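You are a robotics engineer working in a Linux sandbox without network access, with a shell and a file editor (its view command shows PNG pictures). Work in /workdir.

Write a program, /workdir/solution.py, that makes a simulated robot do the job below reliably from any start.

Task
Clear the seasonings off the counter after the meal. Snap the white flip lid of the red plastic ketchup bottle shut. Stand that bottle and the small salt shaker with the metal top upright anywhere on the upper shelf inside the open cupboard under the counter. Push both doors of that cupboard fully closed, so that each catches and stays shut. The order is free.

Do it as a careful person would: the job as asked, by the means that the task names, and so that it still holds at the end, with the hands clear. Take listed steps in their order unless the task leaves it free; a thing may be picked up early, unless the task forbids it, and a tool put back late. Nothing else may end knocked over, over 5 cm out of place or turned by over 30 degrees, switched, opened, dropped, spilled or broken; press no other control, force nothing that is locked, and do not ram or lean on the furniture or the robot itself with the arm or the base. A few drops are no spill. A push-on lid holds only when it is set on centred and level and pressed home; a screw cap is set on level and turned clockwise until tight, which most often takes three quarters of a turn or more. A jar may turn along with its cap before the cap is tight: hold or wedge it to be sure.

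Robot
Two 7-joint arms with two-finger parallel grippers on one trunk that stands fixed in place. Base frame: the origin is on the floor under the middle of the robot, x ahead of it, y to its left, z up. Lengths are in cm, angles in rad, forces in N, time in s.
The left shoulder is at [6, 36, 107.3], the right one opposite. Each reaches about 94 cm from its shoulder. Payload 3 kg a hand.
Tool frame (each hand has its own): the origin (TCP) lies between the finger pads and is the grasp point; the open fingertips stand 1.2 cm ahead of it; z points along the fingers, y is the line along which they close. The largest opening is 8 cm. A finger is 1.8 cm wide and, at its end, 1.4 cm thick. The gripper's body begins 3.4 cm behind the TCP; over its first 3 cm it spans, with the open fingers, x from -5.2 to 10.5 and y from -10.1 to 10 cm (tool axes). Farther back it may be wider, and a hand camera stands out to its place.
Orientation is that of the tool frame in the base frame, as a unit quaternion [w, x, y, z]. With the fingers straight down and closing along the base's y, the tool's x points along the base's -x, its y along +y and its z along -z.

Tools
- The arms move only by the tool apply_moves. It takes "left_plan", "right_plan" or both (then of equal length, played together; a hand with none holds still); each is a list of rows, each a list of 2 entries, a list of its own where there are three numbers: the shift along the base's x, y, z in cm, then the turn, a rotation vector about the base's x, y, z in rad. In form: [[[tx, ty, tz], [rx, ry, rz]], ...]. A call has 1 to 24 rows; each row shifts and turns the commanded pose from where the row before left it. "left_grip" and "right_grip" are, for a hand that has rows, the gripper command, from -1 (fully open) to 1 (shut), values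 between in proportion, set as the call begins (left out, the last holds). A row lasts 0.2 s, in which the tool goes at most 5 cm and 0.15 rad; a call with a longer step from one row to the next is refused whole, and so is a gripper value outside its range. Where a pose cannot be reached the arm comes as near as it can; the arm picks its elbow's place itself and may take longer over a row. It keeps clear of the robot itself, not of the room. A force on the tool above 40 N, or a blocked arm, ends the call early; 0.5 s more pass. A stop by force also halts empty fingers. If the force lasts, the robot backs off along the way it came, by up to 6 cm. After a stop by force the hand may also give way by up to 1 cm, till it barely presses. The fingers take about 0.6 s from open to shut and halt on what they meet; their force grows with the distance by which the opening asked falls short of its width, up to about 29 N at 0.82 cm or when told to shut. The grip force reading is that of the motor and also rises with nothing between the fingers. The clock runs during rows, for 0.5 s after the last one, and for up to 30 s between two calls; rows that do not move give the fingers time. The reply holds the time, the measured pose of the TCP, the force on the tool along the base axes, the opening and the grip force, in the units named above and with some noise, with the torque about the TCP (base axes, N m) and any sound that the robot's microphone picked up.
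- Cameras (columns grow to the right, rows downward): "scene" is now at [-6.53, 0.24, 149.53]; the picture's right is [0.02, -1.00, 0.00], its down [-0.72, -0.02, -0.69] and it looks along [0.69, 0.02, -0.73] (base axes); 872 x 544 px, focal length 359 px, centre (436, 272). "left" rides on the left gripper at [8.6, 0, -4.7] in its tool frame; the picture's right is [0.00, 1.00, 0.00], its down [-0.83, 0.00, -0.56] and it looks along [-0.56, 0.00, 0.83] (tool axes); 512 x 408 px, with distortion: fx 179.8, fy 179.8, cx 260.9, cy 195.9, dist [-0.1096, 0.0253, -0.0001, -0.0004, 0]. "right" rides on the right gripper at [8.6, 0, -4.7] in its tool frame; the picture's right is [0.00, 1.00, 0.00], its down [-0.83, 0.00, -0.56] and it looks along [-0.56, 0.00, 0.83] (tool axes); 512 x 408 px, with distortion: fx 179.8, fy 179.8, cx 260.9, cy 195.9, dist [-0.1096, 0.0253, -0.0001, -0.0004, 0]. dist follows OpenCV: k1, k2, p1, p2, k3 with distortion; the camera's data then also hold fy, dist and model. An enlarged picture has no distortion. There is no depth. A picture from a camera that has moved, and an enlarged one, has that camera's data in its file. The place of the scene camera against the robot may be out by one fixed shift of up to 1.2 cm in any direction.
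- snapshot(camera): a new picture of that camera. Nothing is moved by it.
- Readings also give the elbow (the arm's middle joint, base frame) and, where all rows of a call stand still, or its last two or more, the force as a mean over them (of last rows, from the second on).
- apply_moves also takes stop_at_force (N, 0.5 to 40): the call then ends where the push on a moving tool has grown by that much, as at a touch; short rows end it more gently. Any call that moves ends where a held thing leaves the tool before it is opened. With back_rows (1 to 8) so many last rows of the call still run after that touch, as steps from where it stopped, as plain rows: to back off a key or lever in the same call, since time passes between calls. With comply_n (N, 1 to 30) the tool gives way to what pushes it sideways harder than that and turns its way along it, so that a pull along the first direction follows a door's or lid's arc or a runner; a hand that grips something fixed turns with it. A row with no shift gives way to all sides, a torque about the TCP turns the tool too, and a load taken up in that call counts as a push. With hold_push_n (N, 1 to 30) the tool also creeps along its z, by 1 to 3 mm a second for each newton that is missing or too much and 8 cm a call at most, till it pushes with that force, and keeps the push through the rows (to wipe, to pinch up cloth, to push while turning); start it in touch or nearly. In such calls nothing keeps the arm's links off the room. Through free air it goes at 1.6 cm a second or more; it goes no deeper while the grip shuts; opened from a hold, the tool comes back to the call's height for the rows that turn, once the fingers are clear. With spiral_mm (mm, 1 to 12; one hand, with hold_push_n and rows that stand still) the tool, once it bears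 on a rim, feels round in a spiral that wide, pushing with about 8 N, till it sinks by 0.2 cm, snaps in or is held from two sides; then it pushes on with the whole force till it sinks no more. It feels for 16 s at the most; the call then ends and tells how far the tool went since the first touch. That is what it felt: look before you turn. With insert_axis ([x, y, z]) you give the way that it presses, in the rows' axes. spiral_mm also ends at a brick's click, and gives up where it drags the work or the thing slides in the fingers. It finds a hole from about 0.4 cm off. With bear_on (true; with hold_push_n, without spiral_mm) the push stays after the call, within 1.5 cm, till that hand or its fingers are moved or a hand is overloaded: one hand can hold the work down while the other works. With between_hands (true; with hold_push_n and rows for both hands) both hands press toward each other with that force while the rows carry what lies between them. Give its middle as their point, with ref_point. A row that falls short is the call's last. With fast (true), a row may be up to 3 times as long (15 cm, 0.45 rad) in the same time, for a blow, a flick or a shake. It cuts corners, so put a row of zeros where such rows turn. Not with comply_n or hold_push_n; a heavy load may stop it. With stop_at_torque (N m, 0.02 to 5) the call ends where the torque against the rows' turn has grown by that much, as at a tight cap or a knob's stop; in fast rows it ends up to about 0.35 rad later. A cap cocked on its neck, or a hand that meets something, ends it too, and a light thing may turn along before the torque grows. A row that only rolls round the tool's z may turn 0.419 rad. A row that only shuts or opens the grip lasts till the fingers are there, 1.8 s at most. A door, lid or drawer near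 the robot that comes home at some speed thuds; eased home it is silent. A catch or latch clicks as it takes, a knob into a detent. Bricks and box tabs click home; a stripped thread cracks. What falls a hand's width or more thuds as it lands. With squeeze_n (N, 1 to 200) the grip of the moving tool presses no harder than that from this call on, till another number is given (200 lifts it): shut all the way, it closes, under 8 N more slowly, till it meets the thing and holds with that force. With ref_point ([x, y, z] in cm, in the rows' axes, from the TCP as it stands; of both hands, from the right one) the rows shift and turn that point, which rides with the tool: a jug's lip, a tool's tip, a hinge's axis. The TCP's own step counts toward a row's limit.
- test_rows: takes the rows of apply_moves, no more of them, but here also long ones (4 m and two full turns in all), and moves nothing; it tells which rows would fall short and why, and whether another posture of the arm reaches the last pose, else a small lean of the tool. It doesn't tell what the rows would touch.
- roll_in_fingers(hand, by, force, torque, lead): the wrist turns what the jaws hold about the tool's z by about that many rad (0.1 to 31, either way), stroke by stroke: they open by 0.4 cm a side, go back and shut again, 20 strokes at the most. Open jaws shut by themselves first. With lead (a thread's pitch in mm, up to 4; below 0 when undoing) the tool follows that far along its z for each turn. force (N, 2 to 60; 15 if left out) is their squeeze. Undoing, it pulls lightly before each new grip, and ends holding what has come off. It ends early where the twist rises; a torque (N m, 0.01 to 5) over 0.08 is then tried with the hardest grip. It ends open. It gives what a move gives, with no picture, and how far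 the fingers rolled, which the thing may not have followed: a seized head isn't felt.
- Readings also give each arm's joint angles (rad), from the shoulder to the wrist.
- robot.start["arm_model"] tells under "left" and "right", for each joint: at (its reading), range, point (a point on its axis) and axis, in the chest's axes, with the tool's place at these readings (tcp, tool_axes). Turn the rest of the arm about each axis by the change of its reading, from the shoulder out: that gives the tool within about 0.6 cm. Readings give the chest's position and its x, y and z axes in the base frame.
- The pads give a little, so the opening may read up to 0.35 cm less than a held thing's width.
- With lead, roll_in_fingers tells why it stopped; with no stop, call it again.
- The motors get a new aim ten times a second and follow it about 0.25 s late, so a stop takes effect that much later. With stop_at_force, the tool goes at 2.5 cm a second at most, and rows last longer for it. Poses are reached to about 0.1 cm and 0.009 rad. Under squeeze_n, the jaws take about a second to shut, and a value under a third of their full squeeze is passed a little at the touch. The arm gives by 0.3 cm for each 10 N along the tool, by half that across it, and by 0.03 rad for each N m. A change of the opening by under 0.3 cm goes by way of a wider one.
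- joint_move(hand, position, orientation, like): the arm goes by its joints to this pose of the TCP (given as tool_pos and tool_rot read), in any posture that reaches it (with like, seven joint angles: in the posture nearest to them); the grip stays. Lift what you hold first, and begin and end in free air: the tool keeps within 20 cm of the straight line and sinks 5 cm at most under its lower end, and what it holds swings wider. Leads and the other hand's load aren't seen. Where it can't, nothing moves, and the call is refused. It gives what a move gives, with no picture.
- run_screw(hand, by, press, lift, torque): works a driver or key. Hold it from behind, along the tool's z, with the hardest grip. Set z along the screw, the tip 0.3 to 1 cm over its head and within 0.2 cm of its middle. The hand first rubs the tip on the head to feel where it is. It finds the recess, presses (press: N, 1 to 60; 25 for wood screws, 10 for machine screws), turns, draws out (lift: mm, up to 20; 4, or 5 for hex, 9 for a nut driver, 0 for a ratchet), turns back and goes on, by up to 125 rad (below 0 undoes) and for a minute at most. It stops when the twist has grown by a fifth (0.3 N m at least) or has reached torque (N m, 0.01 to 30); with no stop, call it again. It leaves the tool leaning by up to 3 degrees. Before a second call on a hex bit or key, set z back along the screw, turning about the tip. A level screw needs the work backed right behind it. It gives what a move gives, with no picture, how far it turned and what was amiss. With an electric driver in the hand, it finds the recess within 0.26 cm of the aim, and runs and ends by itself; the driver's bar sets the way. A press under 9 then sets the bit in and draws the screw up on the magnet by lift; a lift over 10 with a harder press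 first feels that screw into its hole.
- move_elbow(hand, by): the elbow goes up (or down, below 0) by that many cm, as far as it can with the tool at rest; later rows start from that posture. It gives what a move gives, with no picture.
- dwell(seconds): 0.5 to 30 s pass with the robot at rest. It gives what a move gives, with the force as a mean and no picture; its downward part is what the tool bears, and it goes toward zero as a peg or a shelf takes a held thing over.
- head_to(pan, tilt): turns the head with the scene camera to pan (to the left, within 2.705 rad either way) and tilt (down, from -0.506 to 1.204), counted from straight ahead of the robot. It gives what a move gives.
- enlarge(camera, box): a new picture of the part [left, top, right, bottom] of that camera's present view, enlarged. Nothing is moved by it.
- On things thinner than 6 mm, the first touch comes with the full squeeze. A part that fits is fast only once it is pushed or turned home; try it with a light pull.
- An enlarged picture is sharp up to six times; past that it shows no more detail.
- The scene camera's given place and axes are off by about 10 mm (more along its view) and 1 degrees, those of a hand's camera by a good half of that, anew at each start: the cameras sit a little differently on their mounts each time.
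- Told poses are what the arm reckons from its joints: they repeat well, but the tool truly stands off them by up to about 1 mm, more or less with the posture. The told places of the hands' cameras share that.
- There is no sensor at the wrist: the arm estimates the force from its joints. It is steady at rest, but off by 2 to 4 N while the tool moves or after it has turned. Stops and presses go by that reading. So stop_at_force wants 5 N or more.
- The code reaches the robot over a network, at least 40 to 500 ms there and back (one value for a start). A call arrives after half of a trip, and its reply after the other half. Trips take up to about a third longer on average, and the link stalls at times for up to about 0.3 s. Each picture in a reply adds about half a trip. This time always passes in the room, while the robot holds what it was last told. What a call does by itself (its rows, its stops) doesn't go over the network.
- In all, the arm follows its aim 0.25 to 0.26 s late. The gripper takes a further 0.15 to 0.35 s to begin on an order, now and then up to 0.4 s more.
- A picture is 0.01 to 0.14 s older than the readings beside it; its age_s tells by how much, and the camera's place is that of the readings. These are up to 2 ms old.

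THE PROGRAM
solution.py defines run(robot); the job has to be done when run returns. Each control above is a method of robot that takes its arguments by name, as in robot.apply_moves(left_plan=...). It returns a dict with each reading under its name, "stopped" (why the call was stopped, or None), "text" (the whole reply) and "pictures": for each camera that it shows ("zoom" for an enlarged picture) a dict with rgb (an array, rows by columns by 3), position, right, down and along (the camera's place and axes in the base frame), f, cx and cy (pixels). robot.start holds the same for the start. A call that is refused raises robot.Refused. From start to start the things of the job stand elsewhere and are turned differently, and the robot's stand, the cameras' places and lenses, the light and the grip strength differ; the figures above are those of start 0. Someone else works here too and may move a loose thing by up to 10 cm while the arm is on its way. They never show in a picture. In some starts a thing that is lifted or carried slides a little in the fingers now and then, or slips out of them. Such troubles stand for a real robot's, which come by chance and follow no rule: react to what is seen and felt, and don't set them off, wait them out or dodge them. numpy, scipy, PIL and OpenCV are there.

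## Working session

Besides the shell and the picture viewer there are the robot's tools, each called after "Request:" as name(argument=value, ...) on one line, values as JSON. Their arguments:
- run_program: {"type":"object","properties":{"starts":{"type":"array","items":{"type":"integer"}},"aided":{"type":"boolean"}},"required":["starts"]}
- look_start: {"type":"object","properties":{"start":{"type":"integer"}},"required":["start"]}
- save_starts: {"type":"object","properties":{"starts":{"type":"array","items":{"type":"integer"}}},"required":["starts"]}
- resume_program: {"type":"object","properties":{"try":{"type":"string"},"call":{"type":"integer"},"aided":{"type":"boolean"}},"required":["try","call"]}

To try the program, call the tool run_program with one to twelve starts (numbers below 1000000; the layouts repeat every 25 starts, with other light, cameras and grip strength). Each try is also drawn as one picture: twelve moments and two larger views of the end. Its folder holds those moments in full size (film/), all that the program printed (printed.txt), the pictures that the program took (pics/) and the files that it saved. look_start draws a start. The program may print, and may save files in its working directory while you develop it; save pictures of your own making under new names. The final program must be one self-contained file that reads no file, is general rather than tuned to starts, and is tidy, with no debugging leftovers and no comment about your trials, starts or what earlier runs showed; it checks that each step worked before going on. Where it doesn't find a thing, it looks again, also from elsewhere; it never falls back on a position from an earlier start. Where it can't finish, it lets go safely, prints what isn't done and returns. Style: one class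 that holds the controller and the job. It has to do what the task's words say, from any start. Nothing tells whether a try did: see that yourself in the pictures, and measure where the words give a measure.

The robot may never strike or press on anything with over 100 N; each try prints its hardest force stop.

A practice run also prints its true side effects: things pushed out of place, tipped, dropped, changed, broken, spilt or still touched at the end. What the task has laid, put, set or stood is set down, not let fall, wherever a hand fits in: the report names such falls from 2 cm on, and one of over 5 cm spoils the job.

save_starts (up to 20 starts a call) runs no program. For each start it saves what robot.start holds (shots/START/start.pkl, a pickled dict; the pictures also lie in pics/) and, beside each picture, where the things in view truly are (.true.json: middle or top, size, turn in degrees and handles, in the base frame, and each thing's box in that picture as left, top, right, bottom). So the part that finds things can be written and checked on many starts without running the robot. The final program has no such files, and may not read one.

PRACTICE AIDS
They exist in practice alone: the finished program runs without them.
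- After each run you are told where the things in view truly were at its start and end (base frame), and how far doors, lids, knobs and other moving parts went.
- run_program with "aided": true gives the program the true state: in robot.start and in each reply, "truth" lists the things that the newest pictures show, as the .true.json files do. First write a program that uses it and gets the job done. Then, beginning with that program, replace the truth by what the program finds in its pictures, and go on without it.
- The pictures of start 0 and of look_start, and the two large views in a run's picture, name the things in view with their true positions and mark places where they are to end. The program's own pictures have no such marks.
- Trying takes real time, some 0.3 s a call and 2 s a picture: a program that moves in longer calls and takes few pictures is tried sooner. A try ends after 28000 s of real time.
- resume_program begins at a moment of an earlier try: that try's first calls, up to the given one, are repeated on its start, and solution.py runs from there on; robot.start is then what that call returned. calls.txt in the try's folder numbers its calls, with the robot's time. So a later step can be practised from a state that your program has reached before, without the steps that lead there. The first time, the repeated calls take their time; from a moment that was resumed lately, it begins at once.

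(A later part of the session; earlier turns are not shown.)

Request:
run_program(starts=[1025,1026,1027,1028,1029,1030,1031,1032,1033,1034,1035,1036], aided=false)

```text
start 1025: the program ran to its end; ended at 369 s after 168 calls; force stops 0; side effects: none; picture: runs/047_start1025/film.png
truly, at the start (base frame, cm): tomato ketchup bottle flip lid middle [82.9, 4.6, 113.0], turned to 100.0 degrees (shut 0.0, open 150.0); tomato ketchup bottle middle [80.8, 6.3, 101.2], turned -129.0 degrees; salt shaker middle [71.5, 33.0, 95.8], turned 22.0 degrees; left cupboard door middle [64.3, 40.5, 51.3], turned to 20.0 degrees (shut 0.0, open 108.0); right cupboard door middle [48.5, -28.0, 51.3], turned to 90.0 degrees (shut 0.0, open 108.0)
truly, at the end (base frame, cm): top cupboard shelf top [101.0, 16.7, 52.3], turned -90.0 degrees; salt shaker middle [79.0, 10.2, 56.7], turned -37.0 degrees; left cupboard door middle [72.2, 39.5, 51.3], turned to -0.0 degrees (shut 0.0, open 108.0); right cupboard door middle [72.2, -6.1, 51.3], turned to -0.0 degrees (shut 0.0, open 108.0)
truly, parts that move: tomato ketchup bottle flip lid turns from 0 (shut) to 150 (open) degrees: 100 at the start, -0 to 100 on the way, -0 at the end; left cupboard door turns from 0 (shut) to 108 (open) degrees: 20 at the start, -0 to 20 on the way, -0 at the end; right cupboard door turns from 0 (shut) to 108 (open) degrees: 90 at the start, 0 to 90 on the way, -0 at the end; kitchen scale tare button slides from 0 (shut) to 2 (open) mm: -0 at the start, -0 to -0 on the way, -0 at the end
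The job is done.

start 1026: the program ran to its end; ended at 469 s after 189 calls; force stops 0; side effects: none; picture: runs/047_start1026/film.png
truly, at the start (base frame, cm): tomato ketchup bottle flip lid middle [72.6, 33.8, 113.0], turned to 100.0 degrees (shut 0.0, open 150.0); tomato ketchup bottle middle [74.7, 32.0, 101.2], turned 48.0 degrees; salt shaker middle [82.9, 24.9, 95.8], turned -16.0 degrees; left cupboard door middle [38.0, 24.7, 51.3], turned to 20.0 degrees (shut 0.0, open 108.0); right cupboard door middle [75.3, -35.0, 51.3], turned to 90.0 degrees (shut 0.0, open 108.0); kitchen scale tare button middle [52.6, 56.1, 93.3], slid to -0.0 (shut 0.0, open 0.2)
truly, at the end (base frame, cm): tomato ketchup bottle flip lid middle [78.2, 8.1, 72.3], turned to -0.0 degrees (shut 0.0, open 150.0); tomato ketchup bottle middle [78.2, 8.1, 62.0], turned -12.0 degrees; top cupboard shelf top [80.8, 33.7, 52.3], turned -45.0 degrees; salt shaker middle [69.6, 13.6, 56.7], turned -28.0 degrees; left cupboard door middle [44.3, 29.5, 51.3], turned to -0.0 degrees (shut 0.0, open 108.0); right cupboard door middle [76.6, -2.8, 51.3], turned to -0.0 degrees (shut 0.0, open 108.0)
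truly, parts that move: tomato ketchup bottle flip lid turns from 0 (shut) to 150 (open) degrees: 100 at the start, -0 to 100 on the way, -0 at the end; left cupboard door turns from 0 (shut) to 108 (open) degrees: 20 at the start, -0 to 49.4 on the way, -0 at the end; right cupboard door turns from 0 (shut) to 108 (open) degrees: 90 at the start, 0 to 90 on the way, -0 at the end; kitchen scale tare button slides from 0 (shut) to 2 (open) mm: -0 at the start, -0 to -0 on the way, -0 at the end; dial turns from 0 (shut) to 355 (open) degrees: 0 at the start, 0 to 0 on the way, 0 at the end
The job is done.

start 1027: the program ran to its end; ended at 405 s after 184 calls; force stops 0; side effects: none; picture: runs/047_start1027/film.png
truly, at the start (base frame, cm): tomato ketchup bottle flip lid middle [80.0, -17.0, 113.0], turned to 100.0 degrees (shut 0.0, open 150.0); tomato ketchup bottle middle [81.9, -19.0, 101.2], turned 43.0 degrees; salt shaker middle [73.0, -24.8, 95.8], turned -146.0 degrees; left cupboard door middle [54.3, 10.5, 51.3], turned to 20.0 degrees (shut 0.0, open 108.0); right cupboard door middle [38.5, -58.0, 51.3], turned to 90.0 degrees (shut 0.0, open 108.0)
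truly, at the end (base frame, cm): tomato ketchup bottle flip lid middle [71.6, -36.4, 72.3], turned to -0.0 degrees (shut 0.0, open 150.0); tomato ketchup bottle middle [71.6, -36.3, 62.0], turned 35.0 degrees; salt shaker middle [69.4, -48.1, 56.7], turned 155.0 degrees; left cupboard door middle [62.2, 9.5, 51.3], turned to -0.0 degrees (shut 0.0, open 108.0); right cupboard door middle [62.2, -36.1, 51.3], turned to -0.0 degrees (shut 0.0, open 108.0)
truly, parts that move: tomato ketchup bottle flip lid turns from 0 (shut) to 150 (open) degrees: 100 at the start, -0 to 100 on the way, -0 at the end; left cupboard door turns from 0 (shut) to 108 (open) degrees: 20 at the start, -0 to 20 on the way, -0 at the end; right cupboard door turns from 0 (shut) to 108 (open) degrees: 90 at the start, 0 to 90 on the way, -0 at the end; kitchen scale tare button slides from 0 (shut) to 2 (open) mm: -0 at the start, -0 to -0 on the way, -0 at the end; second drawer slides from 0 (shut) to 475 (open) mm: 0 at the start, 0 to 0 on the way, 0 at the end; third drawer slides from 0 (shut) to 475 (open) mm: 0 at the start, 0 to 0 on the way, 0 at the end; top drawer slides from 0 (shut) to 475 (open) mm: 0 at the start, 0 to 0 on the way, 0 at the end
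The job is done.

start 1028: the program ran to its end; ended at 359 s after 162 calls; force stops 0; side effects: none; picture: runs/047_start1028/film.png
truly, at the start (base frame, cm): tomato ketchup bottle flip lid middle [89.7, 13.0, 113.0], turned to 100.0 degrees (shut 0.0, open 150.0); tomato ketchup bottle middle [87.1, 13.6, 101.2], turned -104.0 degrees; salt shaker middle [96.6, 20.2, 95.8], turned -144.0 degrees; left cupboard door middle [59.3, 45.5, 51.3], turned to 20.0 degrees (shut 0.0, open 108.0); right cupboard door middle [43.5, -23.0, 51.3], turned to 90.0 degrees (shut 0.0, open 108.0)
truly, at the end (base frame, cm): tomato ketchup bottle middle [75.7, -8.5, 62.0], turned -128.0 degrees; top cupboard shelf top [96.0, 21.7, 52.3], turned -90.0 degrees; salt shaker middle [73.7, 12.0, 56.7], turned -127.0 degrees; left cupboard door middle [67.2, 44.5, 51.3], turned to -0.0 degrees (shut 0.0, open 108.0); right cupboard door middle [67.2, -1.1, 51.3], turned to -0.0 degrees (shut 0.0, open 108.0)
truly, parts that move: tomato ketchup bottle flip lid turns from 0 (shut) to 150 (open) degrees: 100 at the start, -0 to 100.9 on the way, -0 at the end; left cupboard door turns from 0 (shut) to 108 (open) degrees: 20 at the start, -0 to 20 on the way, -0 at the end; right cupboard door turns from 0 (shut) to 108 (open) degrees: 90 at the start, 0 to 90 on the way, -0 at the end; kitchen scale tare button slides from 0 (shut) to 2 (open) mm: -0 at the start, -0 to -0 on the way, -0 at the end; dial turns from 0 (shut) to 355 (open) degrees: 0 at the start, 0 to 0 on the way, 0 at the end
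The job is done.

start 1029: the program ran to its end; ended at 460 s after 204 calls; force stops 0; side effects: none; picture: runs/047_start1029/film.png
truly, at the start (base frame, cm): tomato ketchup bottle flip lid middle [83.2, 48.9, 113.0], turned to 100.0 degrees (shut 0.0, open 150.0); tomato ketchup bottle middle [85.8, 48.4, 101.2], turned 78.0 degrees; salt shaker middle [76.8, 42.9, 95.8], turned 116.0 degrees; left cupboard door middle [45.1, 31.7, 51.3], turned to 20.0 degrees (shut 0.0, open 108.0); right cupboard door middle [82.4, -27.9, 51.3], turned to 90.0 degrees (shut 0.0, open 108.0)
truly, at the end (base frame, cm): tomato ketchup bottle flip lid middle [84.4, 16.6, 72.3], turned to -0.0 degrees (shut 0.0, open 150.0); tomato ketchup bottle middle [84.3, 16.6, 62.0], turned 82.0 degrees; salt shaker middle [74.9, 22.2, 56.7], turned 93.0 degrees; left cupboard door middle [51.4, 36.5, 51.3], turned to -0.0 degrees (shut 0.0, open 108.0); right cupboard door middle [83.6, 4.3, 51.3], turned to -0.0 degrees (shut 0.0, open 108.0)
truly, parts that move: tomato ketchup bottle flip lid turns from 0 (shut) to 150 (open) degrees: 100 at the start, -0 to 100 on the way, -0 at the end; left cupboard door turns from 0 (shut) to 108 (open) degrees: 20 at the start, -0 to 46.3 on the way, -0 at the end; right cupboard door turns from 0 (shut) to 108 (open) degrees: 90 at the start, 0 to 90 on the way, -0 at the end; kitchen scale tare button slides from 0 (shut) to 2 (open) mm: -0 at the start, -0 to -0 on the way, -0 at the end; dial turns from 0 (shut) to 355 (open) degrees: 0 at the start, 0 to 0 on the way, 0 at the end
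Trouble while trying to put the bottle and the shaker on the shelf: the left hand did not arrive (stopped in row 7 (left hand): the held thing left the tool; the commanded pose is now the measured one)
The job is done.

start 1030: the program ran to its end; ended at 427 s after 202 calls; force stops 0; side effects: none; picture: runs/047_start1030/film.png
truly, at the start (base frame, cm): tomato ketchup bottle flip lid middle [59.1, -0.9, 113.0], turned to 100.0 degrees (shut 0.0, open 150.0); tomato ketchup bottle middle [61.4, -2.4, 101.2], turned 57.0 degrees; salt shaker middle [81.3, -10.9, 95.8], turned -7.0 degrees; left cupboard door middle [54.3, 10.5, 51.3], turned to 20.0 degrees (shut 0.0, open 108.0); right cupboard door middle [38.5, -58.0, 51.3], turned to 90.0 degrees (shut 0.0, open 108.0)
truly, at the end (base frame, cm): tomato ketchup bottle flip lid middle [71.6, -33.1, 72.3], turned to -0.0 degrees (shut 0.0, open 150.0); tomato ketchup bottle middle [71.6, -33.1, 62.0], turned -97.0 degrees; salt shaker middle [70.1, -43.8, 56.7], turned -86.0 degrees; left cupboard door middle [62.2, 9.5, 51.3], turned to -0.0 degrees (shut 0.0, open 108.0); right cupboard door middle [62.2, -36.1, 51.3], turned to -0.0 degrees (shut 0.0, open 108.0)
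truly, parts that move: tomato ketchup bottle flip lid turns from 0 (shut) to 150 (open) degrees: 100 at the start, -0 to 100 on the way, -0 at the end; left cupboard door turns from 0 (shut) to 108 (open) degrees: 20 at the start, -0 to 20 on the way, -0 at the end; right cupboard door turns from 0 (shut) to 108 (open) degrees: 90 at the start, 0 to 90 on the way, -0 at the end; kitchen scale tare button slides from 0 (shut) to 2 (open) mm: -0 at the start, -0 to -0 on the way, -0 at the end; dial turns from 0 (shut) to 355 (open) degrees: 0 at the start, 0 to 0 on the way, 0 at the end
The job is done.

start 1031: the program ran to its end; ended at 337 s after 168 calls; force stops 0; side effects: none; picture: runs/047_start1031/film.png
truly, at the start (base frame, cm): tomato ketchup bottle flip lid middle [85.0, 6.7, 113.0], turned to 100.0 degrees (shut 0.0, open 150.0); tomato ketchup bottle middle [83.7, 9.1, 101.2], turned -151.0 degrees; top cupboard shelf top [96.0, 11.7, 52.3], turned -90.0 degrees; salt shaker middle [83.6, 23.3, 95.8], turned 56.0 degrees; left cupboard door middle [59.4, 35.5, 51.3], turned to 20.0 degrees (shut 0.0, open 108.0); right cupboard door middle [43.5, -33.0, 51.3], turned to 90.0 degrees (shut 0.0, open 108.0)
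truly, at the end (base frame, cm): tomato ketchup bottle flip lid middle [75.6, -5.0, 72.3], turned to -0.0 degrees (shut 0.0, open 150.0); tomato ketchup bottle middle [75.7, -5.0, 62.0], turned -150.0 degrees; top cupboard shelf top [96.0, 11.7, 52.3], turned -90.0 degrees; salt shaker middle [73.9, 5.5, 56.7], turned 100.0 degrees; left cupboard door middle [67.2, 34.5, 51.3], turned to -0.0 degrees (shut 0.0, open 108.0); right cupboard door middle [67.2, -11.1, 51.3], turned to -0.0 degrees (shut 0.0, open 108.0)
truly, parts that move: tomato ketchup bottle flip lid turns from 0 (shut) to 150 (open) degrees: 100 at the start, -0 to 100 on the way, -0 at the end; left cupboard door turns from 0 (shut) to 108 (open) degrees: 20 at the start, -0 to 20 on the way, -0 at the end; right cupboard door turns from 0 (shut) to 108 (open) degrees: 90 at the start, 0 to 90 on the way, -0 at the end; kitchen scale tare button slides from 0 (shut) to 2 (open) mm: -0 at the start, -0 to -0 on the way, -0 at the end
The job is done.

start 1032: the program ran to its end; ended at 386 s after 210 calls; force stops 0; side effects: none; picture: runs/047_start1032/film.png
truly, at the start (base frame, cm): tomato ketchup bottle flip lid middle [85.3, -63.7, 113.0], turned to 100.0 degrees (shut 0.0, open 150.0); tomato ketchup bottle middle [83.2, -61.9, 101.2], turned -131.0 degrees; top cupboard shelf top [90.3, -73.7, 52.3], turned -135.0 degrees; salt shaker middle [65.8, -73.6, 95.8], turned 33.0 degrees; left cupboard door middle [81.2, -31.0, 51.3], turned to 20.0 degrees (shut 0.0, open 108.0); right cupboard door middle [21.6, -68.2, 51.3], turned to 90.0 degrees (shut 0.0, open 108.0)
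truly, at the end (base frame, cm): tomato ketchup bottle flip lid middle [57.1, -78.5, 72.3], turned to 0.0 degrees (shut 0.0, open 150.0); tomato ketchup bottle middle [57.1, -78.6, 62.0], turned -157.0 degrees; top cupboard shelf top [90.3, -73.7, 52.3], turned -135.0 degrees; salt shaker middle [64.6, -69.9, 56.7], turned 15.0 degrees; left cupboard door middle [86.0, -37.3, 51.3], turned to -0.0 degrees (shut 0.0, open 108.0); right cupboard door middle [23.1, -66.9, 51.3], turned to 85.0 degrees (shut 0.0, open 108.0)
truly, parts that move: tomato ketchup bottle flip lid turns from 0 (shut) to 150 (open) degrees: 100 at the start, -0 to 100 on the way, 0 at the end; left cupboard door turns from 0 (shut) to 108 (open) degrees: 20 at the start, -0 to 20 on the way, -0 at the end; right cupboard door turns from 0 (shut) to 108 (open) degrees: 90 at the start, 84.9 to 90 on the way, 85 at the end; top drawer slides from 0 (shut) to 475 (open) mm: 0 at the start, 0 to 0 on the way, 0 at the end; kitchen scale tare button slides from 0 (shut) to 2 (open) mm: -0 at the start, -0 to -0 on the way, -0 at the end
Trouble while trying to snap the lid shut: the bottle is not seen where it should be
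Trouble while trying to shut the right door: the right door is blocked at 85 degrees
Trouble while trying to shut the right door: the right door is blocked at 85 degrees
Trouble while trying to shut the right door: the right door is blocked at 85 degrees
Not done: shut the right door

start 1033: the program ran to its end; ended at 401 s after 180 calls; force stops 0; side effects: none; picture: runs/047_start1033/film.png
truly, at the start (base frame, cm): tomato ketchup bottle flip lid middle [82.1, 3.0, 113.0], turned to 100.0 degrees (shut 0.0, open 150.0); tomato ketchup bottle middle [79.5, 2.3, 101.2], turned -75.0 degrees; salt shaker middle [91.5, -28.9, 95.8], turned -166.0 degrees; left cupboard door middle [64.3, 0.5, 51.3], turned to 20.0 degrees (shut 0.0, open 108.0); right cupboard door middle [48.5, -68.0, 51.3], turned to 90.0 degrees (shut 0.0, open 108.0)
truly, at the end (base frame, cm): tomato ketchup bottle flip lid middle [81.1, -40.5, 72.3], turned to -0.0 degrees (shut 0.0, open 150.0); tomato ketchup bottle middle [81.1, -40.5, 62.0], turned -104.0 degrees; salt shaker middle [78.9, -50.9, 56.7], turned 174.0 degrees; left cupboard door middle [72.2, -0.5, 51.3], turned to -0.0 degrees (shut 0.0, open 108.0); right cupboard door middle [72.2, -46.1, 51.3], turned to -0.0 degrees (shut 0.0, open 108.0)
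truly, parts that move: tomato ketchup bottle flip lid turns from 0 (shut) to 150 (open) degrees: 100 at the start, -0 to 100 on the way, -0 at the end; left cupboard door turns from 0 (shut) to 108 (open) degrees: 20 at the start, -0 to 20 on the way, -0 at the end; right cupboard door turns from 0 (shut) to 108 (open) degrees: 90 at the start, 0 to 90 on the way, -0 at the end; kitchen scale tare button slides from 0 (shut) to 2 (open) mm: -0 at the start, -0 to -0 on the way, -0 at the end
The job is done.

start 1034: the program ran to its end; ended at 383 s after 166 calls; force stops 0; side effects: none; picture: runs/047_start1034/film.png
truly, at the start (base frame, cm): tomato ketchup bottle flip lid middle [71.1, 58.8, 113.0], turned to 100.0 degrees (shut 0.0, open 150.0); tomato ketchup bottle middle [70.8, 61.5, 101.2], turned -173.0 degrees; top cupboard shelf top [73.7, 83.3, 52.3], turned -45.0 degrees; salt shaker middle [61.2, 77.4, 95.8], turned -157.0 degrees; left cupboard door middle [30.9, 74.2, 51.3], turned to 20.0 degrees (shut 0.0, open 108.0); right cupboard door middle [68.2, 14.6, 51.3], turned to 90.0 degrees (shut 0.0, open 108.0)
truly, at the end (base frame, cm): tomato ketchup bottle flip lid middle [67.4, 60.5, 72.3], turned to -0.0 degrees (shut 0.0, open 150.0); tomato ketchup bottle middle [67.4, 60.5, 62.0], turned -171.0 degrees; salt shaker middle [74.0, 52.0, 56.7], turned -123.0 degrees; left cupboard door middle [37.2, 79.0, 51.3], turned to -0.0 degrees (shut 0.0, open 108.0); right cupboard door middle [69.5, 46.8, 51.3], turned to -0.0 degrees (shut 0.0, open 108.0)
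truly, parts that move: tomato ketchup bottle flip lid turns from 0 (shut) to 150 (open) degrees: 100 at the start, -0 to 100 on the way, -0 at the end; left cupboard door turns from 0 (shut) to 108 (open) degrees: 20 at the start, -0 to 20 on the way, -0 at the end; right cupboard door turns from 0 (shut) to 108 (open) degrees: 90 at the start, 0 to 90 on the way, -0 at the end; kitchen scale tare button slides from 0 (shut) to 2 (open) mm: -0 at the start, -0 to -0 on the way, -0 at the end
The job is done.

start 1035: the program ran to its end; ended at 375 s after 173 calls; force stops 0; side effects: none; picture: runs/047_start1035/film.png
truly, at the start (base frame, cm): tomato ketchup bottle flip lid middle [67.5, 7.5, 113.0], turned to 100.0 degrees (shut 0.0, open 150.0); tomato ketchup bottle middle [68.5, 10.1, 101.2], turned 159.0 degrees; salt shaker middle [65.6, 19.3, 95.8], turned 73.0 degrees; left cupboard door middle [59.4, 45.5, 51.3], turned to 20.0 degrees (shut 0.0, open 108.0); right cupboard door middle [43.5, -23.0, 51.3], turned to 90.0 degrees (shut 0.0, open 108.0)
truly, at the end (base frame, cm): tomato ketchup bottle flip lid middle [76.2, 0.1, 72.3], turned to -0.0 degrees (shut 0.0, open 150.0); tomato ketchup bottle middle [76.2, 0.1, 62.0], turned -90.0 degrees; salt shaker middle [74.3, 13.5, 56.7], turned -147.0 degrees; left cupboard door middle [67.2, 44.5, 51.3], turned to -0.0 degrees (shut 0.0, open 108.0); right cupboard door middle [67.2, -1.1, 51.3], turned to -0.0 degrees (shut 0.0, open 108.0)
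truly, parts that move: tomato ketchup bottle flip lid turns from 0 (shut) to 150 (open) degrees: 100 at the start, -0 to 100 on the way, -0 at the end; left cupboard door turns from 0 (shut) to 108 (open) degrees: 20 at the start, -0 to 20 on the way, -0 at the end; right cupboard door turns from 0 (shut) to 108 (open) degrees: 90 at the start, 0 to 90 on the way, -0 at the end
The job is done.

start 1036: the program ran to its end; ended at 380 s after 188 calls; force stops 0; side effects: none; picture: runs/047_start1036/film.png
truly, at the start (base frame, cm): tomato ketchup bottle flip lid middle [81.0, 37.0, 113.0], turned to 100.0 degrees (shut 0.0, open 150.0); tomato ketchup bottle middle [81.1, 39.7, 101.2], turned 178.0 degrees; salt shaker middle [60.7, 26.1, 95.8], turned 72.0 degrees; left cupboard door middle [45.1, 24.7, 51.3], turned to 20.0 degrees (shut 0.0, open 108.0); right cupboard door middle [82.4, -34.9, 51.3], turned to 90.0 degrees (shut 0.0, open 108.0)
truly, at the end (base frame, cm): tomato ketchup bottle flip lid middle [82.0, 11.6, 72.3], turned to -0.0 degrees (shut 0.0, open 150.0); tomato ketchup bottle middle [82.0, 11.6, 62.0], turned 126.0 degrees; top cupboard shelf top [87.9, 33.8, 52.3], turned -45.0 degrees; salt shaker middle [73.0, 16.2, 56.7], turned 44.0 degrees; left cupboard door middle [51.4, 29.5, 51.3], turned to -0.0 degrees (shut 0.0, open 108.0); right cupboard door middle [83.6, -2.7, 51.3], turned to -0.0 degrees (shut 0.0, open 108.0)
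truly, parts that move: tomato ketchup bottle flip lid turns from 0 (shut) to 150 (open) degrees: 100 at the start, -0 to 100 on the way, -0 at the end; left cupboard door turns from 0 (shut) to 108 (open) degrees: 20 at the start, -0 to 54 on the way, -0 at the end; right cupboard door turns from 0 (shut) to 108 (open) degrees: 90 at the start, 0 to 90 on the way, -0 at the end; kitchen scale tare button slides from 0 (shut) to 2 (open) mm: -0 at the start, -0 to -0 on the way, -0 at the end; dial turns from 0 (shut) to 355 (open) degrees: 0 at the start, 0 to 0 on the way, 0 at the end
The job is done.
```

Request:
run_program(starts=[1037,1038,1039,1040,1041,1042,1043,1044,1045,1046,1047,1048], aided=false)

```text
start 1037: the program ran to its end; ended at 307 s after 166 calls; force stops 0; side effects: none; picture: runs/048_start1037/film.png
truly, at the start (base frame, cm): tomato ketchup bottle flip lid middle [92.1, 24.6, 113.0], turned to 100.0 degrees (shut 0.0, open 150.0); tomato ketchup bottle middle [92.1, 21.9, 101.2], turned 0.0 degrees; salt shaker middle [79.4, 27.5, 95.8], turned -104.0 degrees; left cupboard door middle [59.4, 55.5, 51.3], turned to 20.0 degrees (shut 0.0, open 108.0); right cupboard door middle [43.5, -13.0, 51.3], turned to 90.0 degrees (shut 0.0, open 108.0)
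truly, at the end (base frame, cm): tomato ketchup bottle flip lid middle [76.4, 5.2, 72.3], turned to -0.0 degrees (shut 0.0, open 150.0); tomato ketchup bottle middle [76.4, 5.2, 62.0], turned -4.0 degrees; top cupboard shelf top [96.0, 31.7, 52.3], turned -90.0 degrees; salt shaker middle [74.3, 16.4, 56.7], turned -104.0 degrees; left cupboard door middle [67.2, 54.5, 51.3], turned to -0.0 degrees (shut 0.0, open 108.0); right cupboard door middle [67.2, 8.9, 51.3], turned to -0.0 degrees (shut 0.0, open 108.0)
truly, parts that move: tomato ketchup bottle flip lid turns from 0 (shut) to 150 (open) degrees: 100 at the start, -0 to 100 on the way, -0 at the end; left cupboard door turns from 0 (shut) to 108 (open) degrees: 20 at the start, -0 to 20 on the way, -0 at the end; right cupboard door turns from 0 (shut) to 108 (open) degrees: 90 at the start, 0 to 90 on the way, -0 at the end; kitchen scale tare button slides from 0 (shut) to 2 (open) mm: -0 at the start, -0 to -0 on the way, -0 at the end; dial turns from 0 (shut) to 355 (open) degrees: 0 at the start, 0 to 0 on the way, 0 at the end
The job is done.

start 1038: the program ran to its end; ended at 279 s after 156 calls; force stops 0; side effects: none; picture: runs/048_start1038/film.png
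truly, at the start (base frame, cm): tomato ketchup bottle flip lid middle [77.5, 38.9, 113.0], turned to 100.0 degrees (shut 0.0, open 150.0); tomato ketchup bottle middle [79.2, 41.1, 101.2], turned 142.0 degrees; salt shaker middle [91.8, 26.0, 95.8], turned 36.0 degrees; left cupboard door middle [64.4, 40.5, 51.3], turned to 20.0 degrees (shut 0.0, open 108.0); right cupboard door middle [48.5, -28.0, 51.3], turned to 90.0 degrees (shut 0.0, open 108.0)
truly, at the end (base frame, cm): tomato ketchup bottle flip lid middle [81.0, -1.6, 72.3], turned to -0.0 degrees (shut 0.0, open 150.0); tomato ketchup bottle middle [80.9, -1.6, 62.0], turned 102.0 degrees; top cupboard shelf top [101.0, 16.7, 52.3], turned -90.0 degrees; salt shaker middle [78.8, 8.7, 56.7], turned 24.0 degrees; left cupboard door middle [72.2, 39.5, 51.3], turned to -0.0 degrees (shut 0.0, open 108.0); right cupboard door middle [72.2, -6.1, 51.3], turned to -0.0 degrees (shut 0.0, open 108.0)
truly, parts that move: tomato ketchup bottle flip lid turns from 0 (shut) to 150 (open) degrees: 100 at the start, -0 to 100 on the way, -0 at the end; left cupboard door turns from 0 (shut) to 108 (open) degrees: 20 at the start, -0 to 20 on the way, -0 at the end; right cupboard door turns from 0 (shut) to 108 (open) degrees: 90 at the start, 0 to 90 on the way, -0 at the end; kitchen scale tare button slides from 0 (shut) to 2 (open) mm: -0 at the start, -0 to -0 on the way, -0 at the end
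The job is done.

start 1039: the program ran to its end; ended at 394 s after 180 calls; force stops 0; side effects: none; picture: runs/048_start1039/film.png
truly, at the start (base frame, cm): tomato ketchup bottle flip lid middle [74.9, 37.9, 113.0], turned to 100.0 degrees (shut 0.0, open 150.0); tomato ketchup bottle middle [77.6, 37.6, 101.2], turned 85.0 degrees; salt shaker middle [86.1, -1.7, 95.8], turned -29.0 degrees; left cupboard door middle [38.0, 24.7, 51.3], turned to 20.0 degrees (shut 0.0, open 108.0); right cupboard door middle [75.3, -34.9, 51.3], turned to 90.0 degrees (shut 0.0, open 108.0); kitchen scale tare button middle [52.6, 56.2, 93.3], slid to -0.0 (shut 0.0, open 0.2)
truly, at the end (base frame, cm): tomato ketchup bottle flip lid middle [78.8, 6.5, 72.3], turned to -0.0 degrees (shut 0.0, open 150.0); tomato ketchup bottle middle [78.7, 6.5, 62.0], turned 80.0 degrees; salt shaker middle [69.4, 13.9, 56.7], turned 38.0 degrees; left cupboard door middle [44.3, 29.5, 51.3], turned to -0.0 degrees (shut 0.0, open 108.0); right cupboard door middle [76.6, -2.7, 51.3], turned to -0.0 degrees (shut 0.0, open 108.0); trivet middle [12.0, 78.5, 92.3], turned -45.0 degrees; oven glove middle [40.8, 86.3, 92.8], turned 50.0 degrees; tea towel middle [31.0, 53.7, 91.7], its own corners [[34.1, 37.2, 91.5], [34.6, 37.5, 91.7], [33.8, 38.2, 91.8], [33.6, 38.2, 91.9]], 26% lying open
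truly, parts that move: tomato ketchup bottle flip lid turns from 0 (shut) to 150 (open) degrees: 100 at the start, -0 to 100 on the way, -0 at the end; left cupboard door turns from 0 (shut) to 108 (open) degrees: 20 at the start, -0 to 46.1 on the way, -0 at the end; right cupboard door turns from 0 (shut) to 108 (open) degrees: 90 at the start, 0 to 90 on the way, -0 at the end; kitchen scale tare button slides from 0 (shut) to 2 (open) mm: -0 at the start, -0 to -0 on the way, -0 at the end; dial turns from 0 (shut) to 355 (open) degrees: 0 at the start, 0 to 0 on the way, 0 at the end
The job is done.

start 1040: the program ran to its end; ended at 442 s after 221 calls; force stops 0; side effects: none; picture: runs/048_start1040/film.png
truly, at the start (base frame, cm): tomato ketchup bottle flip lid middle [87.7, 11.0, 113.0], turned to 100.0 degrees (shut 0.0, open 150.0); tomato ketchup bottle middle [89.9, 9.4, 101.2], turned 53.0 degrees; salt shaker middle [66.7, -44.3, 95.8], turned 167.0 degrees; left cupboard door middle [54.3, 10.5, 51.3], turned to 20.0 degrees (shut 0.0, open 108.0); right cupboard door middle [38.5, -58.0, 51.3], turned to 90.0 degrees (shut 0.0, open 108.0)
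truly, at the end (base frame, cm): tomato ketchup bottle flip lid middle [71.1, -25.7, 72.3], turned to -0.0 degrees (shut 0.0, open 150.0); tomato ketchup bottle middle [71.1, -25.7, 62.0], turned -120.0 degrees; salt shaker middle [69.7, -46.2, 56.7], turned -166.0 degrees; left cupboard door middle [62.2, 9.5, 51.3], turned to -0.0 degrees (shut 0.0, open 108.0); right cupboard door middle [62.2, -36.1, 51.3], turned to -0.0 degrees (shut 0.0, open 108.0)
truly, parts that move: tomato ketchup bottle flip lid turns from 0 (shut) to 150 (open) degrees: 100 at the start, -0 to 100 on the way, -0 at the end; left cupboard door turns from 0 (shut) to 108 (open) degrees: 20 at the start, -0 to 46 on the way, -0 at the end; right cupboard door turns from 0 (shut) to 108 (open) degrees: 90 at the start, 0 to 90 on the way, -0 at the end; kitchen scale tare button slides from 0 (shut) to 2 (open) mm: -0 at the start, -0 to -0 on the way, -0 at the end; second drawer slides from 0 (shut) to 475 (open) mm: 0 at the start, 0 to 0 on the way, 0 at the end
The job is done.

start 1041: the program ran to its end; ended at 306 s after 170 calls; force stops 0; side effects: none; picture: runs/048_start1041/film.png
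truly, at the start (base frame, cm): tomato ketchup bottle flip lid middle [42.3, 85.4, 113.0], turned to 100.0 degrees (shut 0.0, open 150.0); tomato ketchup bottle middle [45.0, 85.7, 101.2], turned 96.0 degrees; top cupboard shelf top [33.3, 101.0, 52.3], turned 0.0 degrees; salt shaker middle [33.1, 92.8, 95.8], turned -25.0 degrees; left cupboard door middle [9.5, 64.3, 51.3], turned to 20.0 degrees (shut 0.0, open 108.0); right cupboard door middle [78.0, 48.5, 51.3], turned to 90.0 degrees (shut 0.0, open 108.0)
truly, at the end (base frame, cm): tomato ketchup bottle flip lid middle [49.8, 82.3, 72.3], turned to -0.0 degrees (shut 0.0, open 150.0); tomato ketchup bottle middle [49.8, 82.3, 62.0], turned -158.0 degrees; salt shaker middle [39.7, 79.4, 56.7], turned 166.0 degrees; left cupboard door middle [10.5, 72.2, 51.3], turned to -0.0 degrees (shut 0.0, open 108.0); right cupboard door middle [56.1, 72.2, 51.3], turned to -0.0 degrees (shut 0.0, open 108.0)
truly, parts that move: tomato ketchup bottle flip lid turns from 0 (shut) to 150 (open) degrees: 100 at the start, -0 to 100 on the way, -0 at the end; left cupboard door turns from 0 (shut) to 108 (open) degrees: 20 at the start, -0 to 20 on the way, -0 at the end; right cupboard door turns from 0 (shut) to 108 (open) degrees: 90 at the start, 0 to 90 on the way, -0 at the end; kitchen scale tare button slides from 0 (shut) to 2 (open) mm: -0 at the start, -0 to -0 on the way, -0 at the end; dial turns from 0 (shut) to 355 (open) degrees: 0 at the start, 0 to 0 on the way, 0 at the end
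The job is done.

start 1042: the program ran to its end; ended at 382 s after 191 calls; force stops 0; side effects: none; picture: runs/048_start1042/film.png
truly, at the start (base frame, cm): tomato ketchup bottle flip lid middle [50.4, 49.8, 113.0], turned to 100.0 degrees (shut 0.0, open 150.0); tomato ketchup bottle middle [47.8, 50.6, 101.2], turned -108.0 degrees; salt shaker middle [78.5, 40.6, 95.8], turned -72.0 degrees; left cupboard door middle [38.0, 31.7, 51.3], turned to 20.0 degrees (shut 0.0, open 108.0); right cupboard door middle [75.3, -27.9, 51.3], turned to 90.0 degrees (shut 0.0, open 108.0); kitchen scale tare button middle [52.6, 63.2, 93.3], slid to -0.0 (shut 0.0, open 0.2); tea towel middle [31.0, 60.7, 91.7], its own corners [[34.1, 44.3, 91.5], [34.6, 44.6, 91.7], [33.9, 45.3, 91.8], [33.6, 45.2, 91.9]], 26% lying open; kitchen scale middle [54.8, 73.2, 92.3], turned -45.0 degrees
truly, at the end (base frame, cm): tomato ketchup bottle flip lid middle [77.4, 15.3, 72.3], turned to -0.0 degrees (shut 0.0, open 150.0); tomato ketchup bottle middle [77.4, 15.3, 62.0], turned -166.0 degrees; top cupboard shelf top [80.8, 40.8, 52.3], turned -45.0 degrees; salt shaker middle [68.9, 21.6, 56.7], turned -176.0 degrees; left cupboard door middle [44.3, 36.5, 51.3], turned to -0.0 degrees (shut 0.0, open 108.0); right cupboard door middle [76.6, 4.3, 51.3], turned to -0.0 degrees (shut 0.0, open 108.0)
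truly, parts that move: tomato ketchup bottle flip lid turns from 0 (shut) to 150 (open) degrees: 100 at the start, -0 to 100 on the way, -0 at the end; left cupboard door turns from 0 (shut) to 108 (open) degrees: 20 at the start, -0 to 45.8 on the way, -0 at the end; right cupboard door turns from 0 (shut) to 108 (open) degrees: 90 at the start, 0 to 90 on the way, -0 at the end; kitchen scale tare button slides from 0 (shut) to 2 (open) mm: -0 at the start, -0 to -0 on the way, -0 at the end; dial turns from 0 (shut) to 355 (open) degrees: 0 at the start, 0 to 0 on the way, 0 at the end
Trouble while trying to put the bottle and the shaker on the shelf: the shaker slipped out of the fingers
The job is done.

start 1043: the program ran to its end; ended at 371 s after 169 calls; force stops 0; side effects: none; picture: runs/048_start1043/film.png
truly, at the start (base frame, cm): tomato ketchup bottle flip lid middle [48.8, 62.3, 113.0], turned to 100.0 degrees (shut 0.0, open 150.0); tomato ketchup bottle middle [47.4, 59.9, 101.2], turned -29.0 degrees; top cupboard shelf top [66.7, 83.2, 52.3], turned -45.0 degrees; salt shaker middle [68.6, 43.0, 95.8], turned -35.0 degrees; left cupboard door middle [23.9, 74.2, 51.3], turned to 20.0 degrees (shut 0.0, open 108.0); right cupboard door middle [61.2, 14.5, 51.3], turned to 90.0 degrees (shut 0.0, open 108.0)
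truly, at the end (base frame, cm): tomato ketchup bottle flip lid middle [70.6, 51.4, 72.3], turned to -0.0 degrees (shut 0.0, open 150.0); tomato ketchup bottle middle [70.6, 51.4, 62.0], turned -34.0 degrees; top cupboard shelf top [66.7, 83.2, 52.3], turned -45.0 degrees; salt shaker middle [57.5, 61.4, 56.7], turned -3.0 degrees; left cupboard door middle [30.2, 79.0, 51.3], turned to -0.0 degrees (shut 0.0, open 108.0); right cupboard door middle [62.4, 46.7, 51.3], turned to -0.0 degrees (shut 0.0, open 108.0)
truly, parts that move: tomato ketchup bottle flip lid turns from 0 (shut) to 150 (open) degrees: 100 at the start, -0 to 100 on the way, -0 at the end; left cupboard door turns from 0 (shut) to 108 (open) degrees: 20 at the start, -0 to 20 on the way, -0 at the end; right cupboard door turns from 0 (shut) to 108 (open) degrees: 90 at the start, 0 to 90 on the way, -0 at the end; kitchen scale tare button slides from 0 (shut) to 2 (open) mm: -0 at the start, -0 to -0 on the way, -0 at the end
The job is done.

start 1044: the program ran to its end; ended at 448 s after 223 calls; force stops 0; side effects: none; picture: runs/048_start1044/film.png
truly, at the start (base frame, cm): tomato ketchup bottle flip lid middle [60.4, 22.6, 113.0], turned to 100.0 degrees (shut 0.0, open 150.0); tomato ketchup bottle middle [63.0, 23.4, 101.2], turned 107.0 degrees; salt shaker middle [89.4, 8.2, 95.8], turned 130.0 degrees; left cupboard door middle [45.1, 10.5, 51.3], turned to 20.0 degrees (shut 0.0, open 108.0); right cupboard door middle [82.4, -49.1, 51.3], turned to 90.0 degrees (shut 0.0, open 108.0)
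truly, at the end (base frame, cm): tomato ketchup bottle middle [84.7, -5.3, 62.0], turned 83.0 degrees; salt shaker middle [75.5, 0.1, 56.7], turned 143.0 degrees; left cupboard door middle [51.4, 15.3, 51.3], turned to -0.0 degrees (shut 0.0, open 108.0); right cupboard door middle [83.6, -16.9, 51.3], turned to -0.0 degrees (shut 0.0, open 108.0)
truly, parts that move: tomato ketchup bottle flip lid turns from 0 (shut) to 150 (open) degrees: 100 at the start, -0 to 100 on the way, -0 at the end; left cupboard door turns from 0 (shut) to 108 (open) degrees: 20 at the start, -0 to 55.2 on the way, -0 at the end; right cupboard door turns from 0 (shut) to 108 (open) degrees: 90 at the start, 0 to 90 on the way, -0 at the end; kitchen scale tare button slides from 0 (shut) to 2 (open) mm: -0 at the start, -0 to -0 on the way, -0 at the end; dial turns from 0 (shut) to 355 (open) degrees: 0 at the start, 0 to 0 on the way, 0 at the end
Trouble while trying to put the bottle and the shaker on the shelf: the shaker slid in the fingers
The job is done.

start 1045: the program ran to its end; ended at 372 s after 201 calls; force stops 0; side effects: none; picture: runs/048_start1045/film.png
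truly, at the start (base frame, cm): tomato ketchup bottle flip lid middle [92.1, -7.3, 113.0], turned to 100.0 degrees (shut 0.0, open 150.0); tomato ketchup bottle middle [90.2, -5.4, 101.2], turned -135.0 degrees; salt shaker middle [75.5, -12.0, 95.8], turned 109.0 degrees; left cupboard door middle [59.3, -4.5, 51.3], turned to 20.0 degrees (shut 0.0, open 108.0); right cupboard door middle [43.5, -73.0, 51.3], turned to 90.0 degrees (shut 0.0, open 108.0)
truly, at the end (base frame, cm): tomato ketchup bottle flip lid middle [76.0, -49.9, 72.3], turned to -0.0 degrees (shut 0.0, open 150.0); tomato ketchup bottle middle [76.0, -49.9, 62.0], turned -170.0 degrees; salt shaker middle [74.0, -59.9, 56.7], turned 68.0 degrees; left cupboard door middle [67.2, -5.5, 51.3], turned to -0.0 degrees (shut 0.0, open 108.0); right cupboard door middle [67.2, -51.1, 51.3], turned to -0.0 degrees (shut 0.0, open 108.0)
truly, parts that move: tomato ketchup bottle flip lid turns from 0 (shut) to 150 (open) degrees: 100 at the start, -0 to 100 on the way, -0 at the end; left cupboard door turns from 0 (shut) to 108 (open) degrees: 20 at the start, -0 to 20 on the way, -0 at the end; right cupboard door turns from 0 (shut) to 108 (open) degrees: 90 at the start, 0 to 90 on the way, -0 at the end; kitchen scale tare button slides from 0 (shut) to 2 (open) mm: -0 at the start, -0 to -0 on the way, -0 at the end; dial turns from 0 (shut) to 355 (open) degrees: 0 at the start, 0 to 0 on the way, 0 at the end
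Trouble while trying to snap the lid shut: the bottle is not seen where it should be
The job is done.

start 1046: the program ran to its end; ended at 321 s after 166 calls; force stops 0; side effects: none; picture: runs/048_start1046/film.png
truly, at the start (base frame, cm): tomato ketchup bottle flip lid middle [75.1, 18.3, 113.0], turned to 100.0 degrees (shut 0.0, open 150.0); tomato ketchup bottle middle [75.0, 15.6, 101.2], turned -3.0 degrees; salt shaker middle [66.3, 7.5, 95.8], turned 109.0 degrees; left cupboard door middle [59.3, 55.5, 51.3], turned to 20.0 degrees (shut 0.0, open 108.0); right cupboard door middle [43.5, -13.0, 51.3], turned to 90.0 degrees (shut 0.0, open 108.0)
truly, at the end (base frame, cm): tomato ketchup bottle flip lid middle [77.1, 11.4, 72.3], turned to -0.0 degrees (shut 0.0, open 150.0); tomato ketchup bottle middle [77.1, 11.4, 62.0], turned 108.0 degrees; top cupboard shelf top [96.0, 31.7, 52.3], turned -90.0 degrees; salt shaker middle [74.0, 20.9, 56.7], turned 92.0 degrees; left cupboard door middle [67.2, 54.5, 51.3], turned to -0.0 degrees (shut 0.0, open 108.0); right cupboard door middle [67.2, 8.9, 51.3], turned to -0.0 degrees (shut 0.0, open 108.0)
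truly, parts that move: tomato ketchup bottle flip lid turns from 0 (shut) to 150 (open) degrees: 100 at the start, -0 to 100 on the way, -0 at the end; left cupboard door turns from 0 (shut) to 108 (open) degrees: 20 at the start, -0 to 20 on the way, -0 at the end; right cupboard door turns from 0 (shut) to 108 (open) degrees: 90 at the start, 0 to 90 on the way, -0 at the end; kitchen scale tare button slides from 0 (shut) to 2 (open) mm: -0 at the start, -0 to -0 on the way, -0 at the end
The job is done.

start 1047: the program ran to its end; ended at 362 s after 178 calls; force stops 0; side effects: none; picture: runs/048_start1047/film.png
truly, at the start (base frame, cm): tomato ketchup bottle flip lid middle [60.8, 78.0, 113.0], turned to 100.0 degrees (shut 0.0, open 150.0); tomato ketchup bottle middle [60.9, 75.3, 101.2], turned 2.0 degrees; top cupboard shelf top [73.8, 83.2, 52.3], turned -45.0 degrees; salt shaker middle [70.0, 63.2, 95.8], turned -133.0 degrees; left cupboard door middle [31.0, 74.2, 51.3], turned to 20.0 degrees (shut 0.0, open 108.0); right cupboard door middle [68.2, 14.5, 51.3], turned to 90.0 degrees (shut 0.0, open 108.0)
truly, at the end (base frame, cm): tomato ketchup bottle flip lid middle [78.5, 49.9, 72.3], turned to -0.0 degrees (shut 0.0, open 150.0); tomato ketchup bottle middle [78.5, 50.0, 62.0], turned -21.0 degrees; top cupboard shelf top [73.8, 83.2, 52.3], turned -45.0 degrees; salt shaker middle [67.8, 58.6, 56.7], turned -114.0 degrees; left cupboard door middle [37.3, 79.0, 51.3], turned to -0.0 degrees (shut 0.0, open 108.0); right cupboard door middle [69.5, 46.7, 51.3], turned to -0.0 degrees (shut 0.0, open 108.0)
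truly, parts that move: tomato ketchup bottle flip lid turns from 0 (shut) to 150 (open) degrees: 100 at the start, -0 to 100 on the way, -0 at the end; left cupboard door turns from 0 (shut) to 108 (open) degrees: 20 at the start, -0 to 20 on the way, -0 at the end; right cupboard door turns from 0 (shut) to 108 (open) degrees: 90 at the start, 0 to 90 on the way, -0 at the end; kitchen scale tare button slides from 0 (shut) to 2 (open) mm: -0 at the start, -0 to -0 on the way, -0 at the end
The job is done.

start 1048: the program ran to its end; ended at 417 s after 219 calls; force stops 0; side effects: none; picture: runs/048_start1048/film.png
truly, at the start (base frame, cm): tomato ketchup bottle flip lid middle [78.7, -0.2, 113.0], turned to 100.0 degrees (shut 0.0, open 150.0); tomato ketchup bottle middle [81.4, 0.2, 101.2], turned 98.0 degrees; salt shaker middle [61.5, -28.4, 95.8], turned -38.0 degrees; left cupboard door middle [49.3, 5.5, 51.3], turned to 20.0 degrees (shut 0.0, open 108.0); right cupboard door middle [33.5, -63.0, 51.3], turned to 90.0 degrees (shut 0.0, open 108.0)
truly, at the end (base frame, cm): tomato ketchup bottle flip lid middle [69.2, -41.2, 72.3], turned to -0.0 degrees (shut 0.0, open 150.0); tomato ketchup bottle middle [69.2, -41.2, 62.0], turned 56.0 degrees; salt shaker middle [64.0, -51.4, 56.7], turned -58.0 degrees; left cupboard door middle [57.2, 4.5, 51.3], turned to -0.0 degrees (shut 0.0, open 108.0); right cupboard door middle [34.7, -56.4, 51.3], turned to 73.3 degrees (shut 0.0, open 108.0)
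truly, parts that move: tomato ketchup bottle flip lid turns from 0 (shut) to 150 (open) degrees: 100 at the start, -0 to 100 on the way, -0 at the end; left cupboard door turns from 0 (shut) to 108 (open) degrees: 20 at the start, -0 to 20 on the way, -0 at the end; right cupboard door turns from 0 (shut) to 108 (open) degrees: 90 at the start, 73.2 to 90 on the way, 73.3 at the end; kitchen scale tare button slides from 0 (shut) to 2 (open) mm: -0 at the start, -0 to -0 on the way, -0 at the end; second drawer slides from 0 (shut) to 475 (open) mm: 0 at the start, 0 to 0 on the way, 0 at the end
Trouble while trying to shut the right door: the right door is blocked at 74 degrees
Trouble while trying to shut the right door: the right door is blocked at 73 degrees
Trouble while trying to shut the right door: the right door is blocked at 73 degrees
Not done: shut the right door
```

Request:
run_program(starts=[1049], aided=false)

```text
start 1049: the program ran to its end; ended at 401 s after 191 calls; force stops 0; side effects: none; picture: runs/049_start1049/film.png
truly, at the start (base frame, cm): tomato ketchup bottle flip lid middle [77.9, 19.4, 113.0], turned to 100.0 degrees (shut 0.0, open 150.0); tomato ketchup bottle middle [80.0, 21.1, 101.2], turned 129.0 degrees; top cupboard shelf top [106.0, -8.3, 52.3], turned -90.0 degrees; salt shaker middle [83.3, -31.7, 95.8], turned 65.0 degrees; left cupboard door middle [69.3, 15.5, 51.3], turned to 20.0 degrees (shut 0.0, open 108.0); right cupboard door middle [53.5, -53.0, 51.3], turned to 90.0 degrees (shut 0.0, open 108.0)
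truly, at the end (base frame, cm): tomato ketchup bottle flip lid middle [85.3, -25.2, 72.3], turned to -0.0 degrees (shut 0.0, open 150.0); tomato ketchup bottle middle [85.3, -25.2, 62.0], turned 59.0 degrees; salt shaker middle [83.9, -40.4, 56.7], turned 44.0 degrees; left cupboard door middle [77.2, 14.5, 51.3], turned to -0.0 degrees (shut 0.0, open 108.0); right cupboard door middle [77.2, -31.1, 51.3], turned to -0.0 degrees (shut 0.0, open 108.0)
truly, parts that move: tomato ketchup bottle flip lid turns from 0 (shut) to 150 (open) degrees: 100 at the start, -0 to 100 on the way, -0 at the end; left cupboard door turns from 0 (shut) to 108 (open) degrees: 20 at the start, -0 to 20 on the way, -0 at the end; right cupboard door turns from 0 (shut) to 108 (open) degrees: 90 at the start, 0 to 90 on the way, -0 at the end; kitchen scale tare button slides from 0 (shut) to 2 (open) mm: -0 at the start, -0 to -0 on the way, -0 at the end
Trouble while trying to put the bottle and the shaker on the shelf: the shaker is not seen where it should be
The job is done.
```

```bash
cd /workdir; cmp solution.py runs/049_start1049/solution.py && cmp solution.py runs/044_start1000/solution.py && echo same; for d in runs/04[4-9]_start10*; do n=$(grep -ci "thud" $d/calls.txt); [ "$n" != 0 ] && echo "$d thuds $n"; done; grep -l "slid in\|shifted in" runs/04[4-9]_start10*/printed.txt | wc -l; grep -l "slipped out\|left the tool" runs/04[4-9]_start10*/printed.txt; grep -l "not seen where" runs/04[4-9]_start10*/printed.txt | wc -l; for d in runs/047_start1025 runs/047_start1029 runs/048_start1042; do echo $d; ls $d/pics | grep png | tr '\n' ' '; echo; done; sed -n 60,64p runs/047_start1029/calls.txt | cut -c1-200
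```

```text
same
7
runs/047_start1029/printed.txt
runs/048_start1042/printed.txt
4
runs/047_start1025
000_left.png 000_right.png 000_scene.png 005_right.png 010_right.png 014_right.png 022_left.png 027_left.png 031_left.png 034_left.png 035_zoom.png 038_left.png 039_zoom.png 042_left.png 046_left.png 050_left.png 060_right.png 075_left.png 078_left.png 081_left.png 083_left.png 085_left.png 093_left.png 095_left.png 097_left.png 100_left.png 111_left.png 123_right.png 126_right.png 129_right.png 131_right.png 133_right.png 142_right.png 144_right.png 146_right.png 148_right.png 159_right.png 
runs/047_start1029
000_left.png 000_right.png 000_scene.png 004_right.png 009_right.png 014_right.png 021_left.png 024_left.png 030_left.png 033_left.png 034_zoom.png 037_left.png 038_zoom.png 042_left.png 051_right.png 054_right.png 063_left.png 086_left.png 090_left.png 092_left.png 101_left.png 102_zoom.png 107_left.png 108_zoom.png 112_left.png 115_left.png 117_left.png 119_left.png 122_left.png 124_left.png 129_left.png 131_left.png 134_left.png 136_left.png 147_left.png 153_left.png 156_left.png 158_left.png 160_left.png 162_left.png 165_left.png 167_left.png 173_left.png 175_left.png 178_left.png 180_left.png 191_left.png 
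runs/048_start1042
000_left.png 000_right.png 000_scene.png 004_right.png 009_right.png 015_right.png 023_left.png 026_left.png 031_left.png 034_left.png 035_zoom.png 038_left.png 039_zoom.png 043_left.png 047_left.png 051_left.png 056_left.png 079_left.png 082_left.png 084_left.png 087_left.png 089_left.png 095_left.png 096_zoom.png 099_left.png 101_zoom.png 104_left.png 107_left.png 109_left.png 111_left.png 113_left.png 118_left.png 120_left.png 122_left.png 125_left.png 136_left.png 143_left.png 146_left.png 148_left.png 151_left.png 153_left.png 155_left.png 164_left.png 166_left.png 168_left.png 170_left.png 181_left.png 
60 170.5 s apply_moves
61 172.6 s joint_move
62 174.4 s joint_move
63 176.4 s joint_move
64 178.3 s joint_move
```

```bash
cd /workdir; python - <<'EOF'
from PIL import Image
fs=['runs/047_start1025/pics/159_right.png','runs/047_start1029/pics/092_left.png','runs/047_start1029/pics/102_zoom.png','runs/048_start1042/pics/087_left.png','runs/048_start1042/pics/089_left.png','runs/048_start1042/pics/096_zoom.png']
W=Image.new('RGB',(420*3,335*2))
for i,f in enumerate(fs): W.paste(Image.open(f).convert('RGB').resize((420,335)),(420*(i%3),335*(i//3)))
W.save('/tmp/chk.png')
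EOF
head -c 900 solution.py; grep -n "#" solution.py | grep -i "start [0-9]\|layout\|trial\|try [0-9]\|debug" 
```

```text
"""Clears the seasonings off the counter: snaps the ketchup bottle's lid shut, stands the bottle and the salt shaker
on the cupboard's upper shelf and pushes both doors into their catches.

The cupboard, the things and whatever else is in the way are found in the cameras' pictures, and each move is planned
against them. The functions hold the geometry and the picture measures; the class Job holds the controller and the job.
Lengths are in cm, angles in rad.
"""
import itertools
import math
from collections import Counter
from contextlib import contextmanager, suppress
from functools import partial
from types import SimpleNamespace

import cv2
import numpy as np
from scipy import ndimage
from scipy.optimize import least_squares
from scipy.spatial.transform import Rotation

# ------------------------------------------------------------------ the robot
HANDS = ("left", "right")
OTHER = {"le
```

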